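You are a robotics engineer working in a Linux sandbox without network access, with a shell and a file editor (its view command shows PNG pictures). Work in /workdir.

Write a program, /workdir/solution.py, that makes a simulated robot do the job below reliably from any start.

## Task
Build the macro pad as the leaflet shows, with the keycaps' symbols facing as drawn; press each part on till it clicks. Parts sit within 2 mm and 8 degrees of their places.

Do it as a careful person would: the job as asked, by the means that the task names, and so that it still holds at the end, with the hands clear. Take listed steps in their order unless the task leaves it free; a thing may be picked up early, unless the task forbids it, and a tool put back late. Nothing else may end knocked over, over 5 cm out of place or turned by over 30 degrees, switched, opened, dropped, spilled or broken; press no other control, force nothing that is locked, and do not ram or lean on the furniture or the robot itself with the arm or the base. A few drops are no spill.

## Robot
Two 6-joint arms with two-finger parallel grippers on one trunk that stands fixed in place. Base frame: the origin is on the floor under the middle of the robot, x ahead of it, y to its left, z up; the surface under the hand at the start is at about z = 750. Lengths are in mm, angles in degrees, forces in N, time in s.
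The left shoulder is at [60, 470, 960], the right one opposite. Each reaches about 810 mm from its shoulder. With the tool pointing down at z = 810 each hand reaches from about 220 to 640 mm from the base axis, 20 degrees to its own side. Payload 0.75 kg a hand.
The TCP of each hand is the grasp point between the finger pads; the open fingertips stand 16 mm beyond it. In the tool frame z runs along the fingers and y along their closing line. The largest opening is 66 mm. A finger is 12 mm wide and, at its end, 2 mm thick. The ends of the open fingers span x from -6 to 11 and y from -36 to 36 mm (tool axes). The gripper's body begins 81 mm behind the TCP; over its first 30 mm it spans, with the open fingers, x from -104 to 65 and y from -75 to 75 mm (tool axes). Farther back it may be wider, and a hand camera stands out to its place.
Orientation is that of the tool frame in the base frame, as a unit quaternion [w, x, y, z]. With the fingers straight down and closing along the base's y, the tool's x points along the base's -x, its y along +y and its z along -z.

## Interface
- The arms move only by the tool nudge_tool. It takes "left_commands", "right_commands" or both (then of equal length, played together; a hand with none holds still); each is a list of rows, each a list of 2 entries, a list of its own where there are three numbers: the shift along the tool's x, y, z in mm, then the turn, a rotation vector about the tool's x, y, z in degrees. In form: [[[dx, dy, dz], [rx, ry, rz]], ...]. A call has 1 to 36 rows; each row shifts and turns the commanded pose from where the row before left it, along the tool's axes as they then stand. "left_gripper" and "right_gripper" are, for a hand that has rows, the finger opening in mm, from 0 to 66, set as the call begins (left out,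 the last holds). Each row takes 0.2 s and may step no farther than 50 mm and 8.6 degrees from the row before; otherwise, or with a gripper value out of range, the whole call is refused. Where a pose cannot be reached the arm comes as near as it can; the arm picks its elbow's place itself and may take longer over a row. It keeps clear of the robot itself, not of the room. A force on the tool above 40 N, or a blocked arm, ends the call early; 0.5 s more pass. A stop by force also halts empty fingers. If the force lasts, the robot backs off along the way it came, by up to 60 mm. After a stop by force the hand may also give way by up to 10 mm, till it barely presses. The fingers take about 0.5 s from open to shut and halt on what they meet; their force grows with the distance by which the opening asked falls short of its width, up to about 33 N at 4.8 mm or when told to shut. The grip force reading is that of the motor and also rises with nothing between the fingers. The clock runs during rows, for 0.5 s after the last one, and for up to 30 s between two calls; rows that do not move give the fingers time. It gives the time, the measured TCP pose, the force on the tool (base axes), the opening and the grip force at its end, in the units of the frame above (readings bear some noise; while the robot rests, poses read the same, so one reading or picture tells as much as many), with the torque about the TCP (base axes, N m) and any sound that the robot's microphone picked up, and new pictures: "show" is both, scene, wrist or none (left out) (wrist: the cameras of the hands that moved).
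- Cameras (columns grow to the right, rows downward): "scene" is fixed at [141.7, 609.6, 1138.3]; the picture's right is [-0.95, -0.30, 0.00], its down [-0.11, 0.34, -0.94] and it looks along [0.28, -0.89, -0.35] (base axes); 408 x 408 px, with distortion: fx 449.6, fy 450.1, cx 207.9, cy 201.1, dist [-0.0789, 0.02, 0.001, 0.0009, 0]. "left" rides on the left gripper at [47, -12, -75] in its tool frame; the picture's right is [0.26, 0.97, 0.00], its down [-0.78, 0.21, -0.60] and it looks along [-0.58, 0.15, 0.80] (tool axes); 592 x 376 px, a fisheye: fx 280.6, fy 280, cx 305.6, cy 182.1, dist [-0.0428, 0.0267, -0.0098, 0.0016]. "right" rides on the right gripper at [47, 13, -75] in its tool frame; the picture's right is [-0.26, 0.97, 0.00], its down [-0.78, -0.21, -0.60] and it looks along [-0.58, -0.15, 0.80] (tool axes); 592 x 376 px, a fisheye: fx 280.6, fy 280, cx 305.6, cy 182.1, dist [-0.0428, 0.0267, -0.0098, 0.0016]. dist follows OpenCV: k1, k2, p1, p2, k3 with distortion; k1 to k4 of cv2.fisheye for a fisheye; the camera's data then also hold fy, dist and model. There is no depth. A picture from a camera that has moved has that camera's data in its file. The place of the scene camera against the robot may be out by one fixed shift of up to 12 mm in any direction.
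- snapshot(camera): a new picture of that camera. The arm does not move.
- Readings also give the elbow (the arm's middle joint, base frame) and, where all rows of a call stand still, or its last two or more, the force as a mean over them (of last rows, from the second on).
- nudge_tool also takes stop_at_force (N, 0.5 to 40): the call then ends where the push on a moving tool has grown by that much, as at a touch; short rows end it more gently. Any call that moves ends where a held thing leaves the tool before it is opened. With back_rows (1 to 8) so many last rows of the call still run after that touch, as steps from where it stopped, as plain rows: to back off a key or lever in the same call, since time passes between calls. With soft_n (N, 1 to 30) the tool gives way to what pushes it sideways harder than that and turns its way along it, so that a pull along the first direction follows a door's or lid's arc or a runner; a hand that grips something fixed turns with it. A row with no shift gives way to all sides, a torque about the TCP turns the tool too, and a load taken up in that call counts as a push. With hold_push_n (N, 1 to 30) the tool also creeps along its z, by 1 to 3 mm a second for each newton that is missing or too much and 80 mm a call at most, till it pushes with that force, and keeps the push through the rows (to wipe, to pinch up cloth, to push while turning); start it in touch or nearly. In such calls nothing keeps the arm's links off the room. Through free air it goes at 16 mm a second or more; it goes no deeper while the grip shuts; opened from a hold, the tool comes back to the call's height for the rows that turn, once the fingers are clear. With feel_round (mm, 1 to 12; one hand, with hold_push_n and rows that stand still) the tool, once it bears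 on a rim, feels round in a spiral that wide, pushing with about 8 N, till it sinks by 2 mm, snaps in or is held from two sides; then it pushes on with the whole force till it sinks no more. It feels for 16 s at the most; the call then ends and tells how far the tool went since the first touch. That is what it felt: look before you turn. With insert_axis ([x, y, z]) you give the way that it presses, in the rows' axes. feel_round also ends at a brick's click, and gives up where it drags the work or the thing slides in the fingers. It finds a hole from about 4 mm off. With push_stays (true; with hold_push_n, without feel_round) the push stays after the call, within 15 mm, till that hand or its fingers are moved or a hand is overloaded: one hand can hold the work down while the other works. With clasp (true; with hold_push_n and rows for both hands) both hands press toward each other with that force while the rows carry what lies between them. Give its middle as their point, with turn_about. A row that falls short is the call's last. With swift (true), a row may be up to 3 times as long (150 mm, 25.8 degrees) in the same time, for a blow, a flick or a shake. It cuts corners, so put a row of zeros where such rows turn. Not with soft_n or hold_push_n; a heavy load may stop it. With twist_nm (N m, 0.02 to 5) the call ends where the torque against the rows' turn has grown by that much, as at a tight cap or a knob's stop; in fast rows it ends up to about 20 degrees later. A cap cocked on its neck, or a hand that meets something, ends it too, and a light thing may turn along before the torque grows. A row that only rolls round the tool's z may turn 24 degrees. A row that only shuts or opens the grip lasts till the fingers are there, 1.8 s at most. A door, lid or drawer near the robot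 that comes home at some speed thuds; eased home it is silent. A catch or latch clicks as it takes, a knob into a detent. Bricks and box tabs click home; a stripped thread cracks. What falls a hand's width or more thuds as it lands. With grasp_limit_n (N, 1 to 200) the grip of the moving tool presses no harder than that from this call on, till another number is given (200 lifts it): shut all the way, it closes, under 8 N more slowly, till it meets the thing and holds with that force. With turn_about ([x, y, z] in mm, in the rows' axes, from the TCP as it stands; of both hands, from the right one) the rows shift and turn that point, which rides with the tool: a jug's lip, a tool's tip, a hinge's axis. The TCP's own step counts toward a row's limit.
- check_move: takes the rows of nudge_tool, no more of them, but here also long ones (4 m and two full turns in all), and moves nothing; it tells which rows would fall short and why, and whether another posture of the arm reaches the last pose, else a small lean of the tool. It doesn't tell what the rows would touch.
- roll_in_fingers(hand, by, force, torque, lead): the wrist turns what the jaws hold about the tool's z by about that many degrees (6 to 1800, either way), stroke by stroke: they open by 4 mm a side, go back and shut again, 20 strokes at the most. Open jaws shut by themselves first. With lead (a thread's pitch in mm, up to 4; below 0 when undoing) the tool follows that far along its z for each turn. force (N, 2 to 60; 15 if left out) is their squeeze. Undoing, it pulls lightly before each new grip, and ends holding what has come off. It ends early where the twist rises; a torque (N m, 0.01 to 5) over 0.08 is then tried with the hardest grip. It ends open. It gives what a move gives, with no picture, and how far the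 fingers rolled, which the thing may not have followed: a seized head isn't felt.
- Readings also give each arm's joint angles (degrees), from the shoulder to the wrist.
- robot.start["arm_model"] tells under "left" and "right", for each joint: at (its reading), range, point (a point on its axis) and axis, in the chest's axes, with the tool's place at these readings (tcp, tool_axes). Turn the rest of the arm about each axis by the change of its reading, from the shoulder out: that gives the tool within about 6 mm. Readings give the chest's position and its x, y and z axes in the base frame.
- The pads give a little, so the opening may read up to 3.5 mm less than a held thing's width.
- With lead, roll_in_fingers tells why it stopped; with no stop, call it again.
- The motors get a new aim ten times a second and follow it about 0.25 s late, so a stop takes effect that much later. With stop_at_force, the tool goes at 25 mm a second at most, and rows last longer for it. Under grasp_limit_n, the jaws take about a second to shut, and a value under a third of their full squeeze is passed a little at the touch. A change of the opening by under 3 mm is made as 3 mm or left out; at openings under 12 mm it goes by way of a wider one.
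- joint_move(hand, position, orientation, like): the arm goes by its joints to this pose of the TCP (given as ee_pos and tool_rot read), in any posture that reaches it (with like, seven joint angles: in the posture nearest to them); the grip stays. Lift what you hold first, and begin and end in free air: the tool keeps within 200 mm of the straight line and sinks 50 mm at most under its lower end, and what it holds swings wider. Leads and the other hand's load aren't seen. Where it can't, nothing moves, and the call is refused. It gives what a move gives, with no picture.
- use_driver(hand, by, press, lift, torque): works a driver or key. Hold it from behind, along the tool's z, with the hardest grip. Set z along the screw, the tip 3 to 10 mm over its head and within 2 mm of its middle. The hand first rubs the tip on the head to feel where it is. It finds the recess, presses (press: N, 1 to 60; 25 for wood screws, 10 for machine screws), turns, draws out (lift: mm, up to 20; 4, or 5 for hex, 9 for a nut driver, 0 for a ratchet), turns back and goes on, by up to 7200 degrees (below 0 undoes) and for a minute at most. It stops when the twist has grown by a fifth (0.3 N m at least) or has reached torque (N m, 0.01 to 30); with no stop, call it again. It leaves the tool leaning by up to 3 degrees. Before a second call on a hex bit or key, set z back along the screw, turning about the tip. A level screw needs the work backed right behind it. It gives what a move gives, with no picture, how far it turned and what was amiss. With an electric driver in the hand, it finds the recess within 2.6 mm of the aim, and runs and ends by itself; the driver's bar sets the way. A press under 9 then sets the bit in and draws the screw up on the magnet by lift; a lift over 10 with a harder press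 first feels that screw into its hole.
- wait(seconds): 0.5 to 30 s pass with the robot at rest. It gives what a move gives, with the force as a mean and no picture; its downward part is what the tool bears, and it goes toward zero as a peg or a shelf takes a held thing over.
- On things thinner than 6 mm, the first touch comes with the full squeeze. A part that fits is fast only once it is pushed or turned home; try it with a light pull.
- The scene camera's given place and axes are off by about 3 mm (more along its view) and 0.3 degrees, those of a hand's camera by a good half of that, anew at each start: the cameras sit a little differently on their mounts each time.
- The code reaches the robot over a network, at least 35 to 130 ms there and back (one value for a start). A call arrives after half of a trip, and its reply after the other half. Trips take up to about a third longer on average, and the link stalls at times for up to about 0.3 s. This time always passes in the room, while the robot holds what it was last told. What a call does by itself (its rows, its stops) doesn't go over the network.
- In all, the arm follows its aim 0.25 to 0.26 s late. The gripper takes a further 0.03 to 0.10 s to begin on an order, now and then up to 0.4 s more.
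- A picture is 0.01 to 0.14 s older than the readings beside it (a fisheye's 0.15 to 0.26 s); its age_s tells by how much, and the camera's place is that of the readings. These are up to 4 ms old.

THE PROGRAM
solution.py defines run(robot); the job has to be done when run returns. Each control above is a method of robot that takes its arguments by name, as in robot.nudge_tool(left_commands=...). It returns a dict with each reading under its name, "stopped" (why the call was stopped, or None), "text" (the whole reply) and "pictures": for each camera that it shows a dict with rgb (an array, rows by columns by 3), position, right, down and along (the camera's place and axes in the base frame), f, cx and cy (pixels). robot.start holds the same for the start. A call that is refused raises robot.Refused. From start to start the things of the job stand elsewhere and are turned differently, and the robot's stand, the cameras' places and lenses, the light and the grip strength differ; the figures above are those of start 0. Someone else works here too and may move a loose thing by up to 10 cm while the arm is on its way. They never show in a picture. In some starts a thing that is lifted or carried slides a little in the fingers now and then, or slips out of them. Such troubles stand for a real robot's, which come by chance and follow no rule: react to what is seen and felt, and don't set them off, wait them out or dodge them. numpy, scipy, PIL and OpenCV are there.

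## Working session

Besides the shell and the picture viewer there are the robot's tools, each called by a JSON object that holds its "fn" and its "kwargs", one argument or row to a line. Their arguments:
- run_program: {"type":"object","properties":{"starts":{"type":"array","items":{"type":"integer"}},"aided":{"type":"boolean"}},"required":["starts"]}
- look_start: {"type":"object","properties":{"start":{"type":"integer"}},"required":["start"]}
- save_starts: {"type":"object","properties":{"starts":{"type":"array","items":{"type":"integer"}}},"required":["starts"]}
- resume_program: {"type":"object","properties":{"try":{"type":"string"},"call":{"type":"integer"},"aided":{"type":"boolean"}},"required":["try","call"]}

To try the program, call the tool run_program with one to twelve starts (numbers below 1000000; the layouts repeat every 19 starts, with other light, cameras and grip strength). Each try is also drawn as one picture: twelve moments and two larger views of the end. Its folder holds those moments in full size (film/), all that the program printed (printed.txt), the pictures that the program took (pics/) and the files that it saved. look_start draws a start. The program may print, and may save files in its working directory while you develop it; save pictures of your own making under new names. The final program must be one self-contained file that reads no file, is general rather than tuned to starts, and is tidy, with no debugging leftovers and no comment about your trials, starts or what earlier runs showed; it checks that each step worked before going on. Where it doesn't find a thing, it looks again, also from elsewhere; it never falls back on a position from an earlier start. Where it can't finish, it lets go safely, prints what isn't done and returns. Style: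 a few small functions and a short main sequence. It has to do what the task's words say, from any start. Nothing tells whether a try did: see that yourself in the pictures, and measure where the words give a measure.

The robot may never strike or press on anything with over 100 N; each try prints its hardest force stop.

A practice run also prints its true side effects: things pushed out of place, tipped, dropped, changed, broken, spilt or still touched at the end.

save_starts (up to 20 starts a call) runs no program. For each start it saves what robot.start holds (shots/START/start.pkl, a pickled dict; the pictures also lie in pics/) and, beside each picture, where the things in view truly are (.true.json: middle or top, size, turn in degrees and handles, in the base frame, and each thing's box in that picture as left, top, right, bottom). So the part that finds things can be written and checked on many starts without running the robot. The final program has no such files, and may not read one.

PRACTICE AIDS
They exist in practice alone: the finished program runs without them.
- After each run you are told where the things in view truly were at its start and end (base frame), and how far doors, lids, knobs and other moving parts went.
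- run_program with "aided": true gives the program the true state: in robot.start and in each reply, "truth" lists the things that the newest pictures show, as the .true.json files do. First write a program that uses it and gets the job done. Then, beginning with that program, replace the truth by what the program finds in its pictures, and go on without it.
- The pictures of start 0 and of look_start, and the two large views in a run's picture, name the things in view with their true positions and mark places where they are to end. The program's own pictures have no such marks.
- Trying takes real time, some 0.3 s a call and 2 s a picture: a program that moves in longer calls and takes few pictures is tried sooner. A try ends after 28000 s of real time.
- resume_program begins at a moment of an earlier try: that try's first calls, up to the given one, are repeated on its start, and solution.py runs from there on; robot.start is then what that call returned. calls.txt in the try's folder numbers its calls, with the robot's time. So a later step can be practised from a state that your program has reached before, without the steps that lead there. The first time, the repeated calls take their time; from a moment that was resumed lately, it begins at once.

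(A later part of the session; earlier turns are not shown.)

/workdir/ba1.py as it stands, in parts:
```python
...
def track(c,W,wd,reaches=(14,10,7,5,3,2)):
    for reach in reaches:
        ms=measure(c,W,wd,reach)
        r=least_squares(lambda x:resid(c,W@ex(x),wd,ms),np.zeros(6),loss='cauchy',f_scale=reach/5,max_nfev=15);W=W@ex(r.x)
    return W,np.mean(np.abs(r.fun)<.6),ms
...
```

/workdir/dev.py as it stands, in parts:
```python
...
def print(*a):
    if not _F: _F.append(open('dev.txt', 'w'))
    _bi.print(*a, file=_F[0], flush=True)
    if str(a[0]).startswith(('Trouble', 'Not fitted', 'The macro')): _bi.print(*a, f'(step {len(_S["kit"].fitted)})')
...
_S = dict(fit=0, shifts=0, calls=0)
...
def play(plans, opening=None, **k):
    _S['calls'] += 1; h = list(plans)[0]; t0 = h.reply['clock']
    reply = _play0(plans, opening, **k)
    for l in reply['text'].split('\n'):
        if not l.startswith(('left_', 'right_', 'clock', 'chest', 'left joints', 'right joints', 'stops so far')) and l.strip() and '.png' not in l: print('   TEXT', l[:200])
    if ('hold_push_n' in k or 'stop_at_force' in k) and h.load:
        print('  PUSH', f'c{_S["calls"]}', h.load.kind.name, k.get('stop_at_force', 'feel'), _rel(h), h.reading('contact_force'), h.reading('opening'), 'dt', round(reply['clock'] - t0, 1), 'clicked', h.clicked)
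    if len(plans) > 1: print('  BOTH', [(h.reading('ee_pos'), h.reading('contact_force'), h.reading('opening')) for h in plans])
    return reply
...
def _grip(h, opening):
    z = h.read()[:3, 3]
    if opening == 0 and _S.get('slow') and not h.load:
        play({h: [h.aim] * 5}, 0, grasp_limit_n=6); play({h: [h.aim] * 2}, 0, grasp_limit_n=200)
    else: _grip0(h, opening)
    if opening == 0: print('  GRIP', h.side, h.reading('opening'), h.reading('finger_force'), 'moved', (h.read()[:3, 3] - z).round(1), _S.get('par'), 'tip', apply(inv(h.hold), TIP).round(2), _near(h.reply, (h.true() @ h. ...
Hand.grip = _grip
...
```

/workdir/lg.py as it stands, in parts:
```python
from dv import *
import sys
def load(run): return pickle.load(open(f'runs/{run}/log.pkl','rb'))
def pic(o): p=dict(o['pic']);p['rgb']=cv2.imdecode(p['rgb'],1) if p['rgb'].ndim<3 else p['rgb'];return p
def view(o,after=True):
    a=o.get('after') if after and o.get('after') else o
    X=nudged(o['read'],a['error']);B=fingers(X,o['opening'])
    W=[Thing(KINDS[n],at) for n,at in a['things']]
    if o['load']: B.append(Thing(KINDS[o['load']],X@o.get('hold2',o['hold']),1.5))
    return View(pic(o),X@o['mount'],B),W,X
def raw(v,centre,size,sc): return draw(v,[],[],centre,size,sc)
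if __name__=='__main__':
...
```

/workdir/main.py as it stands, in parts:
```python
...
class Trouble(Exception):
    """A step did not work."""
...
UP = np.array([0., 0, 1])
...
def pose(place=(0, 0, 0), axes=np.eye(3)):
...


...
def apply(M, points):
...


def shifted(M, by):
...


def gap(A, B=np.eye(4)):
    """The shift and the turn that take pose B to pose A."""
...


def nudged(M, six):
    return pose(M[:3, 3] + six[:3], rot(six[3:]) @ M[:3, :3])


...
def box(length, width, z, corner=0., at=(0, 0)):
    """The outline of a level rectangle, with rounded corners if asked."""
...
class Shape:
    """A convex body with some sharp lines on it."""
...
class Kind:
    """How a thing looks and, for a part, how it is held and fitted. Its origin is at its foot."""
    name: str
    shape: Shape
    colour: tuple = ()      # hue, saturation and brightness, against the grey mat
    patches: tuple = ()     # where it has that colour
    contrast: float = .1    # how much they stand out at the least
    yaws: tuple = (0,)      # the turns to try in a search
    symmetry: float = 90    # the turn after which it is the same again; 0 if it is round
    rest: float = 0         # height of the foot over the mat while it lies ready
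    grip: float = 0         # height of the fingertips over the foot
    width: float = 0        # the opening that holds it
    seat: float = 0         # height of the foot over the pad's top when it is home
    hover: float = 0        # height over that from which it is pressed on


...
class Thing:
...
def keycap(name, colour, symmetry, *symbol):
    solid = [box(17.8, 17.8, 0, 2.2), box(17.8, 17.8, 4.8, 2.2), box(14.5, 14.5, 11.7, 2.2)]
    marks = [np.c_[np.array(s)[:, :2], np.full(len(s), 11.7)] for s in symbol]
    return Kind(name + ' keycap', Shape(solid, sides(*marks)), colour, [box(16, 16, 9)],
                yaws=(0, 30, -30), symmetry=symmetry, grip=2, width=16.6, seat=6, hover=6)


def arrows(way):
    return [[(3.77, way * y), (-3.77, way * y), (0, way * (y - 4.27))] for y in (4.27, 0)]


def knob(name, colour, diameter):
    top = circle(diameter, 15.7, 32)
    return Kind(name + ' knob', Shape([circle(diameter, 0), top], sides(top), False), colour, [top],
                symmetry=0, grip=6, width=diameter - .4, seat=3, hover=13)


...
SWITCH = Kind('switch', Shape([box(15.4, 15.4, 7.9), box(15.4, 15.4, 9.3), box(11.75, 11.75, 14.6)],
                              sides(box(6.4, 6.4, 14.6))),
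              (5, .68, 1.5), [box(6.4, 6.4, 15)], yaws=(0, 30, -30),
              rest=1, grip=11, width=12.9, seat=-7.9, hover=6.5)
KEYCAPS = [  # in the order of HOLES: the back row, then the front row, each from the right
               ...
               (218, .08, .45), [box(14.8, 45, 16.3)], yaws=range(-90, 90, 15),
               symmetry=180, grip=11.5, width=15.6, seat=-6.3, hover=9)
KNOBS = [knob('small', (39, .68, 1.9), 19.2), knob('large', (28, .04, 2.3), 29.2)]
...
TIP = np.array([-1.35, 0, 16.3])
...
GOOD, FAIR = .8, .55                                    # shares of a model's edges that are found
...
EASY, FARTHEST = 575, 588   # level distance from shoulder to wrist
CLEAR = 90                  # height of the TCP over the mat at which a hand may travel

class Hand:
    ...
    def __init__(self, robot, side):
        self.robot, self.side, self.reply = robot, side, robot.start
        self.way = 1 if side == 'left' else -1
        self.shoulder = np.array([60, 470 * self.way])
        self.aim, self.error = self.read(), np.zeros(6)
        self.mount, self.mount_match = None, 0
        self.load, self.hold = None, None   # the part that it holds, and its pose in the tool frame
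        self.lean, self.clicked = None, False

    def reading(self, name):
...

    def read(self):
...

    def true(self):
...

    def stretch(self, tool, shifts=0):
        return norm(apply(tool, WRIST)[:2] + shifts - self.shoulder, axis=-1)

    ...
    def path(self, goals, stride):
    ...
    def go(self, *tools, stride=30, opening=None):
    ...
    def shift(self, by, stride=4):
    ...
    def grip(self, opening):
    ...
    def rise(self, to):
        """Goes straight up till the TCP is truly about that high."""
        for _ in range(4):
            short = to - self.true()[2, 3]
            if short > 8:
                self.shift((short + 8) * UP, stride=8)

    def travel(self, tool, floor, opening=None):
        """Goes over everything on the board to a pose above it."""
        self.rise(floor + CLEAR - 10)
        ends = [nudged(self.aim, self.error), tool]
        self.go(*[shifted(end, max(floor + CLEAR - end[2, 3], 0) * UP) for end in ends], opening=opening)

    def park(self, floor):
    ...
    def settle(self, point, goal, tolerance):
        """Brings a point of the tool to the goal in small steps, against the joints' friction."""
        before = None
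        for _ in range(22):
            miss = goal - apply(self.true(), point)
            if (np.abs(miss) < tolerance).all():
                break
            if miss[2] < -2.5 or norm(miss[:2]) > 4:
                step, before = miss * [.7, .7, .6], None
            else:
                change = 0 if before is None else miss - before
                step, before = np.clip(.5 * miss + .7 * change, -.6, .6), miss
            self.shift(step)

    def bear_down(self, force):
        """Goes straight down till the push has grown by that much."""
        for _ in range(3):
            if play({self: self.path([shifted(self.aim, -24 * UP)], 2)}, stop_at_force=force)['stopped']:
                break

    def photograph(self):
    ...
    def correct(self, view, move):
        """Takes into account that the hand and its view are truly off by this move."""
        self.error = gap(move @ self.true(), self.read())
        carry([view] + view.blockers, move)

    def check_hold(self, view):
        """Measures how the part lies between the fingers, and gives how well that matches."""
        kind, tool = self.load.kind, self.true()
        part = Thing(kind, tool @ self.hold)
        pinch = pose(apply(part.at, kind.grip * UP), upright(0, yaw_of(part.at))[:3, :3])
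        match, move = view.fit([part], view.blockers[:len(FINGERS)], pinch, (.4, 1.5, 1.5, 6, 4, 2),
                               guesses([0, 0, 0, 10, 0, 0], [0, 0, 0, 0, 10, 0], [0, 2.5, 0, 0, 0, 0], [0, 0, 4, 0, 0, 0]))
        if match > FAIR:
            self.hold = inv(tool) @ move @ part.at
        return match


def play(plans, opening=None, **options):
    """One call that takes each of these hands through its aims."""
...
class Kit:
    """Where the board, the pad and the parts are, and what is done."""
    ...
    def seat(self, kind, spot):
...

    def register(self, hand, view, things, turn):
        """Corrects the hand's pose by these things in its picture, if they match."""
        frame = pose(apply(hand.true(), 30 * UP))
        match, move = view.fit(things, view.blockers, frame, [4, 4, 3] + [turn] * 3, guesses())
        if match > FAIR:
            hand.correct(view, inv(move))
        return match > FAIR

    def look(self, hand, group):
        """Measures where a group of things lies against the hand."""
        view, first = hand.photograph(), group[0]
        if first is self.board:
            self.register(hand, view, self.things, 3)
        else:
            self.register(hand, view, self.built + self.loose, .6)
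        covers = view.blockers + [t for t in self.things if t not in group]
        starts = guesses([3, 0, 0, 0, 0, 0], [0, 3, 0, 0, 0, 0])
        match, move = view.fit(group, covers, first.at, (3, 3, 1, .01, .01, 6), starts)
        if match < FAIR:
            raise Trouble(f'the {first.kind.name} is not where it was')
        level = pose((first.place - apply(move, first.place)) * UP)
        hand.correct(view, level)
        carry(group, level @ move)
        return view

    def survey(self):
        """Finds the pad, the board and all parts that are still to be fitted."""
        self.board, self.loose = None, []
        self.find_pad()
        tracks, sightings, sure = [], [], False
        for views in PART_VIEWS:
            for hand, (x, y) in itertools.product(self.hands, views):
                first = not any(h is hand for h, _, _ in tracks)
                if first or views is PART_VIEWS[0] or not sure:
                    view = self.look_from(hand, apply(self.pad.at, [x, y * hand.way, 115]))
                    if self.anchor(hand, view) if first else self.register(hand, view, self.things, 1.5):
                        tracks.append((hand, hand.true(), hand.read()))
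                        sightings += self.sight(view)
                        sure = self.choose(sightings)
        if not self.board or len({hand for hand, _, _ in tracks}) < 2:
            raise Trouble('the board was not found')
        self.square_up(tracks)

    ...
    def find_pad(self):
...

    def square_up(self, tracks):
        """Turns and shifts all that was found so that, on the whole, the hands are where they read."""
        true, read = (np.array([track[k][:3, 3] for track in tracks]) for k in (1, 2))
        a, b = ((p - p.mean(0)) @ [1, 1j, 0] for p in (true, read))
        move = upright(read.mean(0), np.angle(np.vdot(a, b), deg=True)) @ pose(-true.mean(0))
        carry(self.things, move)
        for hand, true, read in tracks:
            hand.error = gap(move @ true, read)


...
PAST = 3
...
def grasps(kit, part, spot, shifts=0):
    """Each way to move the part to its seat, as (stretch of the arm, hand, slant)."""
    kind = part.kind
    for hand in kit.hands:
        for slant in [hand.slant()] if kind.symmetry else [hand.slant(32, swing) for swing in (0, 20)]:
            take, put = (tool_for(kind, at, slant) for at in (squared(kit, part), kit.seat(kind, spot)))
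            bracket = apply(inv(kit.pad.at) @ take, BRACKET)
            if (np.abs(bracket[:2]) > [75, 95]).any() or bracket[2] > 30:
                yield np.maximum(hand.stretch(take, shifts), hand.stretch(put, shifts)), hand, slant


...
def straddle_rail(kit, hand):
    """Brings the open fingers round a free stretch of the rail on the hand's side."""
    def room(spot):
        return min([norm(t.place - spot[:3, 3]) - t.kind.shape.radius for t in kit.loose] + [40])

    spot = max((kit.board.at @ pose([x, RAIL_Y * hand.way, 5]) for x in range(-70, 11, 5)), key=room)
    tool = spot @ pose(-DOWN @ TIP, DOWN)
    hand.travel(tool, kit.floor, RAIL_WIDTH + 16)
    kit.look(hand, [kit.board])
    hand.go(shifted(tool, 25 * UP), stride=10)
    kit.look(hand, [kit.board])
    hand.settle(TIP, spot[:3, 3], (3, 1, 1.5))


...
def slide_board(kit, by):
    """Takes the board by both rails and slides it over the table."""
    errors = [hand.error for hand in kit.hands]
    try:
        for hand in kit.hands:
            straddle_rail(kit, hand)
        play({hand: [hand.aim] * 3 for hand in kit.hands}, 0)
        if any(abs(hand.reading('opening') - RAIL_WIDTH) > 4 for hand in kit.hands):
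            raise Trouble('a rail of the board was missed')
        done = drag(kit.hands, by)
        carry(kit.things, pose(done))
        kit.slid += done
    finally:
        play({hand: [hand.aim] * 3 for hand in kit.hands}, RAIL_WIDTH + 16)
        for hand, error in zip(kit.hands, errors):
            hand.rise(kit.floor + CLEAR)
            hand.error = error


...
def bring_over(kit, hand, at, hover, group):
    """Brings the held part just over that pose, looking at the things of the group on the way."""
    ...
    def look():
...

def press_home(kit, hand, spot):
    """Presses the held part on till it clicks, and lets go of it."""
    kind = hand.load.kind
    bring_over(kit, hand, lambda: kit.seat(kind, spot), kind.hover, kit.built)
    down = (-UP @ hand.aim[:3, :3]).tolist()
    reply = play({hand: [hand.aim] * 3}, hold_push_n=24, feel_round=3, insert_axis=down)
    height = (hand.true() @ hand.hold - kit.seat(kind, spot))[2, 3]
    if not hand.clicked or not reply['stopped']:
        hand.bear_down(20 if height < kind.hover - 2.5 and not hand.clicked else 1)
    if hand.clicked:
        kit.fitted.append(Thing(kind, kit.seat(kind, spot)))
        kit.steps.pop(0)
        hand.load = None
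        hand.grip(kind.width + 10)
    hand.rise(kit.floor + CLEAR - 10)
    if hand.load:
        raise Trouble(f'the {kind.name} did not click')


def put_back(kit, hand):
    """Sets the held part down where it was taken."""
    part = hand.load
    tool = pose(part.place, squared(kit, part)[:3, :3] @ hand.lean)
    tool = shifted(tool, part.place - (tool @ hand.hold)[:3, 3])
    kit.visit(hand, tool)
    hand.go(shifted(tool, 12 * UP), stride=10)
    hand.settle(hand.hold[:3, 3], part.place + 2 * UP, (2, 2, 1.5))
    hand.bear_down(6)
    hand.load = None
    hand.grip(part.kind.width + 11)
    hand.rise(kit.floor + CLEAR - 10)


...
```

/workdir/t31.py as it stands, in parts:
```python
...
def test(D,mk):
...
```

```bash
cd /workdir && cat > t32.py <<'E'
from t31 import *
D=[d for d in D if 'cap' in d[0]]
for w0,hb,w1,w2,r in [(17.8,.1,17.8,14.5,2.2),(17.8,2,17.8,14.5,2.2),(17.3,4.8,17.3,14.5,2.2),(17.8,4.8,17.2,14.5,2.2),(17.8,.1,17.8,14.,1.5),(17.6,2,17.6,14.,1.5),(17.8,2,17.8,14.,1.),(17.8,1,17.8,13.,1.5)]:
    S=[box(w0,w0,0,r),box(w1,w1,hb,r),box(w2,w2,11.7,r)];print(w0,hb,w1,w2,r,end=': ')
    test(D,lambda k:Kind('',Shape(S)))
E
python t32.py
```

```text
17.8 0.1 17.8 14.5 2.2: blu:1.1±1.0/0.88 gre:0.9±0.8/0.85 ora:0.4±1.2/0.91 pur:1.3±1.0/0.90 red:-0.3±0.9/0.94 tea:-0.7±3.9/0.88 whi:2.2±1.7/0.85 yel:0.4±0.5/0.96
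17.8 2 17.8 14.5 2.2: blu:-0.1±0.5/0.90 gre:-0.8±1.8/0.88 ora:-1.2±1.2/0.92 pur:0.1±1.3/0.90 red:-1.7±1.0/0.95 tea:-2.1±2.0/0.89 whi:1.3±2.1/0.89 yel:-1.0±0.8/0.96
17.3 4.8 17.3 14.5 2.2: blu:-0.3±0.8/0.91 gre:-0.6±1.2/0.88 ora:-1.1±1.1/0.92 pur:0.1±1.2/0.92 red:-1.4±1.0/0.96 tea:-2.1±2.7/0.86 whi:1.4±2.4/0.87 yel:-0.9±0.9/0.96
17.8 4.8 17.2 14.5 2.2: blu:-0.1±0.8/0.91 gre:-0.1±1.1/0.89 ora:-0.6±0.7/0.94 pur:0.4±0.9/0.93 red:-1.1±0.9/0.97 tea:-0.8±1.6/0.85 whi:1.5±1.8/0.87 yel:-0.5±0.6/0.97
17.8 0.1 17.8 14.0 1.5: blu:1.1±0.7/0.88 gre:0.6±1.7/0.87 ora:0.4±1.2/0.92 pur:1.3±1.2/0.91 red:-0.4±1.1/0.95 tea:-0.7±3.3/0.87 whi:2.9±2.3/0.89 yel:0.4±0.4/0.95
17.6 2 17.6 14.0 1.5: blu:0.3±0.7/0.89 gre:-0.0±1.9/0.88 ora:-0.4±1.1/0.92 pur:0.6±1.2/0.92 red:-1.0±1.1/0.95 tea:-1.4±4.6/0.85 whi:2.1±2.2/0.90 yel:-0.1±0.5/0.96
17.8 2 17.8 14.0 1.0: blu:-0.9±0.9/0.86 gre:-1.0±1.8/0.87 ora:-1.6±1.2/0.91 pur:-0.5±1.3/0.90 red:-1.8±1.1/0.93 tea:-2.7±3.3/0.84 whi:1.0±2.4/0.88 yel:-1.3±0.5/0.94
17.8 1 17.8 13.0 1.5: blu:0.2±0.8/0.89 gre:0.0±1.8/0.86 ora:-0.4±1.2/0.91 pur:0.5±1.2/0.90 red:-1.4±1.2/0.93 tea:-1.5±3.5/0.86 whi:2.0±2.4/0.86 yel:-0.3±0.5/0.96
```

```bash
cd /workdir && cp main.py main_v2.py && cat > ed1.py <<'E'
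s=open('main.py').read()
def rep(a,b,n=1):
    global s
    assert s.count(a)==n,(a,s.count(a));s=s.replace(a,b)
rep("box(17.8, 17.8, 4.8, 2.2)","box(17.2, 17.2, 4.8, 2.2)")
rep("symmetry=symmetry, grip=2, width=16.6, seat=6, hover=6)","symmetry=symmetry, grip=2.5, width=16.5, top=11.7, seat=6, hover=7)")
rep("[[(3.77, way * y), (-3.77, way * y), (0, way * (y - 4.27))] for y in (4.27, 0)]","[[(3.7, way * y), (-3.7, way * y), (0, way * (y - 4.17))] for y in (4.17, 0)]")
rep("symmetry=0, grip=6, width=diameter - .4, seat=3, hover=13)","symmetry=0, grip=4, width=diameter - .7, top=15.7, seat=2.2, hover=14)")
rep("rest=1, grip=11, width=12.9, seat=-7.9, hover=6.5)","rest=1, grip=8, width=14.5, top=18, seat=-7.9, hover=7.5)")
rep("symmetry=180, grip=11.5, width=15.6, seat=-6.3, hover=9)","symmetry=180, grip=10, width=15.8, top=16.3, seat=-6.3, hover=9)")
rep("    seat: float = 0 ","    top: float = 0          # its height\n    seat: float = 0 ")
rep("""        self.aim, self.error = self.read(), np.zeros(6)
""","""        self.aim, self.error = self.read(), np.zeros(6)
        self.tracks = []                    # pairs of a true pose and its reading
""")
rep("""    def stretch(self""","""    def outward(self):
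        way = self.read()[:2, 3] - self.shoulder
        return np.r_[way / norm(way), 0]

    def stretch(self""")
rep('''        """Goes straight up till the TCP is truly about that high."""
        for _ in range(4):
            short = to - self.true()[2, 3]
            if short > 8:
                self.shift((short + 8) * UP, stride=8)
''','''        """Takes up the slack of the joints and goes straight up till the TCP is truly about that high."""
        short = to - self.true()[2, 3]
        if short > 6:
            taut = pose(self.read()[:3, 3] + 2.5 * self.outward() + 4.5 * UP, self.aim[:3, :3])
            play({self: self.path([taut, shifted(taut, 6 * UP), shifted(taut, short * UP)], 8)})
''')
rep('''        self.rise(floor + CLEAR - 10)
        ends = [nudged(self.aim, self.error), tool]
        self.go(*[shifted(end, max(floor + CLEAR - end[2, 3], 0) * UP) for end in ends], opening=opening)
''','''        def raised(end):
            return shifted(end, max(floor + CLEAR - end[2, 3], 0) * UP)

        self.rise(floor + CLEAR - 10)
        if self.tracks:
            self.error = gap(*min(self.tracks, key=lambda track: distance(track[0], raised(tool))))
        self.go(raised(nudged(self.aim, self.error)), raised(tool), opening=opening)
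''')
rep('''def nudged(M, six):''','''def distance(A, B):
    return norm(gap(A, B) * [1, 1, 1, 2, 2, 2])


def nudged(M, six):''')
rep('''        """Brings a point of the tool to the goal in small steps, against the joints' friction."""
        before = None
        for _ in range(22):
            miss = goal - apply(self.true(), point)
            if (np.abs(miss) < tolerance).all():
                break
''','''        """Brings a point of the tool to the goal in small steps, against the joints' friction.
        Where it bears on something before, it takes that for the goal's height."""
        before = None
        for _ in range(22):
            if (self.read() - self.aim)[2, 3] > 11:
                self.error[2] += min(goal[2] - apply(self.true(), point)[2], 0) - 1
                self.shift(2 * self.outward() + 3 * UP)
            miss = goal - apply(self.true(), point)
            if (np.abs(miss) < tolerance).all():
                break
''')
rep('''    def bear_down(self, force):
        """Goes straight down till the push has grown by that much."""
        for _ in range(3):
            if play({self: self.path([shifted(self.aim, -24 * UP)], 2)}, stop_at_force=force)['stopped']:
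                break
''','''    def feel_in(self):
        """Goes down with what it holds, and feels round with it till it sinks in. Tells whether it did."""
        down = (-UP @ self.aim[:3, :3]).tolist()
        return play({self: [self.aim] * 3}, hold_push_n=FEEL, feel_round=3, insert_axis=down)['stopped']

    def press(self, force):
        """Pushes till the force reads that much. The soft arm pushes straight down if it aims inward too."""
        for _ in range(3):
            aims = self.path([shifted(self.aim, -30 * (UP + .55 * self.outward()))], 2.4)
            more = float(np.clip(force - self.reading('contact_force')[2], 1, 40))
            if play({self: aims}, stop_at_force=more)['stopped']:
                break
''')
rep("CLEAR = 90  ","FEEL, PRESS = 14, 33\nCLEAR = 90  ")
rep('''        self.error = gap(move @ self.true(), self.read())
        carry''','''        true = move @ self.true()
        self.error = gap(true, self.read())
        self.tracks = [t for t in self.tracks if distance(t[0], true) > 25] + [(true, self.read())]
        carry''')
rep("pinch, (.4, 1.5, 1.5, 6, 4, 2),","pinch, (.4, 1.5, .4, 6, 4, 2),")
rep('''    def register(self, hand, view, things, turn):''','''    def register(self, hand, view, things, turn, rise=3):''')
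rep("[4, 4, 3] + [turn] * 3","[4, 4, rise] + [turn] * 3")
rep('''        view, first = hand.photograph(), group[0]
        if first is self.board:
            self.register(hand, view, self.things, 3)
        else:
            self.register(hand, view, self.built + self.loose, .6)
''','''        view, first = hand.photograph(), group[0]
        large, high = first is self.pad, hand.true()[2, 3] > self.floor + 65
        if first is self.board:
            self.register(hand, view, self.things, 3)
        else:   # one small part tells too little about the height
            self.register(hand, view, self.built + self.loose, .6, 1 if large or high else .01)
''')
rep("first.at, (3, 3, 1, .01, .01, 6), starts)","first.at, (3, 3, 1 if large else .01, .01, .01, 6), starts)")
rep('''        self.find_pad()
        tracks, sightings, sure = [], [], False
''','''        for hand in self.hands:
            hand.tracks = []
        self.find_pad()
        sightings, sure = [], False
''')
rep("first = not any(h is hand for h, _, _ in tracks)","first = not hand.tracks")
rep("""                        tracks.append((hand, hand.true(), hand.read()))
""","")
rep("len({hand for hand, _, _ in tracks}) < 2:","not all(hand.tracks for hand in self.hands):")
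rep("self.square_up(tracks)","self.square_up()")
rep('''    def square_up(self, tracks):''','''    def square_up(self):''')
rep('''        true, read = (np.array([track[k][:3, 3] for track in tracks]) for k in (1, 2))
''','''        true, read = np.array([t for hand in self.hands for t in hand.tracks])[..., :3, 3].swapaxes(0, 1)
''')
rep('''        for hand, true, read in tracks:
            hand.error = gap(move @ true, read)
''','''        for hand in self.hands:
            hand.tracks = [(move @ true, read) for true, read in hand.tracks]
            hand.error = gap(*hand.tracks[-1])
''')
rep('''    hand.go(shifted(tool, 25 * UP), stride=10)
    kit.look(hand, [kit.board])
''','''    hand.go(shifted(tool, 15 * UP), stride=10)
''')
rep('''    errors = [hand.error for hand in kit.hands]
''','')
rep('''        for hand, error in zip(kit.hands, errors):
            hand.rise(kit.floor + CLEAR)
            hand.error = error
''','''        for hand in kit.hands:
            hand.rise(kit.floor + CLEAR)
''')
a=s.index("def press_home(");b=s.index("def put_back(")
s=s[:a]+'''def off_seat(kit, hand, spot):
    """Where the held part is from its seat."""
    return apply(inv(kit.seat(hand.load.kind, spot)) @ hand.true() @ hand.hold, 2 * UP) - 2 * UP


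def let_go(hand):
    part, hand.load = hand.load, None
    hand.grip(part.kind.width + 10)


def press_top(kit, hand, kind, spot, height):
    """Presses with the shut fingers on a part that stands this high over its seat."""
    def top(over):
        return apply(kit.seat(kind, spot), (height + kind.top + over) * UP)

    for force in (PRESS, PRESS + 4):
        if not hand.clicked:
            hand.rise(top(10)[2] - (hand.true()[:3, :3] @ TIP)[2])
            hand.grip(0)
            kit.look(hand, kit.built)
            hand.settle(TIP, top(1), (1, 1, 1))
            hand.press(force)


def press_home(kit, hand, spot):
    """Sets the held part on its seat, presses it on till it clicks, and lets go of it."""
    kind = hand.load.kind
    bring_over(kit, hand, lambda: kit.seat(kind, spot), kind.hover, kit.built)
    if not hand.feel_in() or not hand.clicked:
        sunk = off_seat(kit, hand, spot)[2] < kind.hover - 3.5
        hand.press(PRESS if sunk and not hand.clicked else 0)
    if hand.clicked:
        let_go(hand)
    elif hand.check_hold(kit.look(hand, kit.built)) > FAIR:
        *aside, height = off_seat(kit, hand, spot)
        if norm(aside) < 1.5 and height < kind.hover - 3.5:
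            let_go(hand)
            press_top(kit, hand, kind, spot, max(height, 1))
    if hand.clicked:
        kit.fitted.append(Thing(kind, kit.seat(kind, spot)))
        kit.steps.pop(0)
    hand.rise(kit.floor + CLEAR - 10)
    if not hand.clicked:
        raise Trouble(f'the {kind.name} did not click')


'''+s[b:]
rep('''    hand.settle(hand.hold[:3, 3], part.place + 2 * UP, (2, 2, 1.5))
    hand.bear_down(6)
    hand.load = None
    hand.grip(part.kind.width + 11)
''','''    hand.settle(hand.hold[:3, 3], part.place, (1, 1, 1))
    let_go(hand)
''')
open('main.py','w').write(s)
E
python ed1.py && cat > var.py <<'E'
def _vary(part):
    global PAST, FEEL
    if part.kind is SWITCH: SWITCH.grip = _rd.choice([7, 8, 9]); PAST = _rd.choice([0, 1.5])
    else: PAST = _rd.choice([0, 1.5, 1.5])
    FEEL = _rd.choice([12, 20])
    _S['par'] = (part.kind.grip, PAST, FEEL)
_persist0 = persist
def persist(kit, action, tries):
    if action is do_step and max(h.reply['clock'] for h in kit.hands) > 1050: print('Trouble: out of time'); return False
    ok = _persist0(kit, action, min(tries, 2))
    if not ok and action is do_step and _S.setdefault('skips', 0) < 2:
        _S['skips'] += 1; print('SKIP'); _persist0(kit, clear_hands, 1)
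        kind, spot = kit.steps[0]; kit.steps[:] = [s for s in kit.steps if s[1] != spot or (kind is not SWITCH and s[0] is not kind)]
        return _persist0(kit, Kit.survey, 1)
    return ok
E
python - <<'E'
s=open('/workdir/dev.py').read()
s=s.replace("""    if len(plans) > 1: print""","""    elif 'stop_at_force' in k: print('  TOP', f'c{_S["calls"]}', round(k['stop_at_force']), (apply(h.true(), TIP) - apply(_S['kit'].seat(*_S['kit'].steps[0]), _S['kit'].steps[0][0].top * UP)).round(1), h.reading('contact_force'), 'clicked', h.clicked)
    if len(plans) > 1: print""")
s=s.replace("k.get('stop_at_force', 'feel')","round(k['stop_at_force']) if 'stop_at_force' in k else 'feel'")
s=s.replace("""    if opening == 0: print('  GRIP'""","""    if opening == 0 and h.reading('opening') > 1: print('  GRIP'""")
open('/workdir/dev.py','w').write(s)
E
cat main.py dev.py var.py > solution.py && python -c "import solution" && cat t13.py | head -40
```

```text
from dv import *
DS=pickle.load(open('ds.pkl','rb'))
class R: start={f'{h}_{k}':v for h in('left','right') for k,v in(('ee_pos',[0,0,0]),('tool_rot',[1,0,0,0]))}
for run in sorted({o['run'] for o in DS}):
    k=Kit(R);S=[]
    for o in DS:
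        if o['run']!=run or o['tag'] not in('B','C','C2') or o['q']<.7: continue
        v=View(o['pic'],o['Xt']@o['M'],fingers(o['Xt'],o['open']));W=world(o['d']);k.pad.at=W[1].at
        p=k.pad_in(v);S+=k.sight(v);sure=k.choose(S)
    bad=[];M={id(p):q for q,p in S}
    for p in k.loose:
        n=min(W[2:],key=lambda n:norm(n.place-p.place));e=norm(n.place-p.place)
        if e>1.2 or n.kind is not p.kind or (p.kind.symmetry and abs(yaw_of(p.at))>3): bad.append((p.kind.name,n.kind.name,round(e,1),round(yaw_of(p.at))))
    false=[(round(float(q),2),p.kind.name[:6]) for q,p in S if min(norm(n.place-p.place) for n in W if n.kind is p.kind)>6]
    print(run,bool(sure),[x.name for x in k.missing()],bad,[(round(float(M[id(p)]),2),p.kind.name[:6]) for p in k.loose[-3:]],'false',sorted(false)[-4:])
```

```bash
cd /workdir && python - <<'E'
s=open('main.py').read()
a="""            if (self.read() - self.aim)[2, 3] > 11:
                self.error[2] += min(goal[2] - apply(self.true(), point)[2], 0) - 1
"""
b="""            over = max(apply(self.true(), point)[2] - goal[2], 0)
            if (self.read() - self.aim)[2, 3] > 11 + over / 3:
                self.error[2] -= over + 1
"""
assert a in s;open('main.py','w').write(s.replace(a,b))
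E
cat main.py dev.py var.py > solution.py && python -c "import solution"
```

```text
(no output)
```

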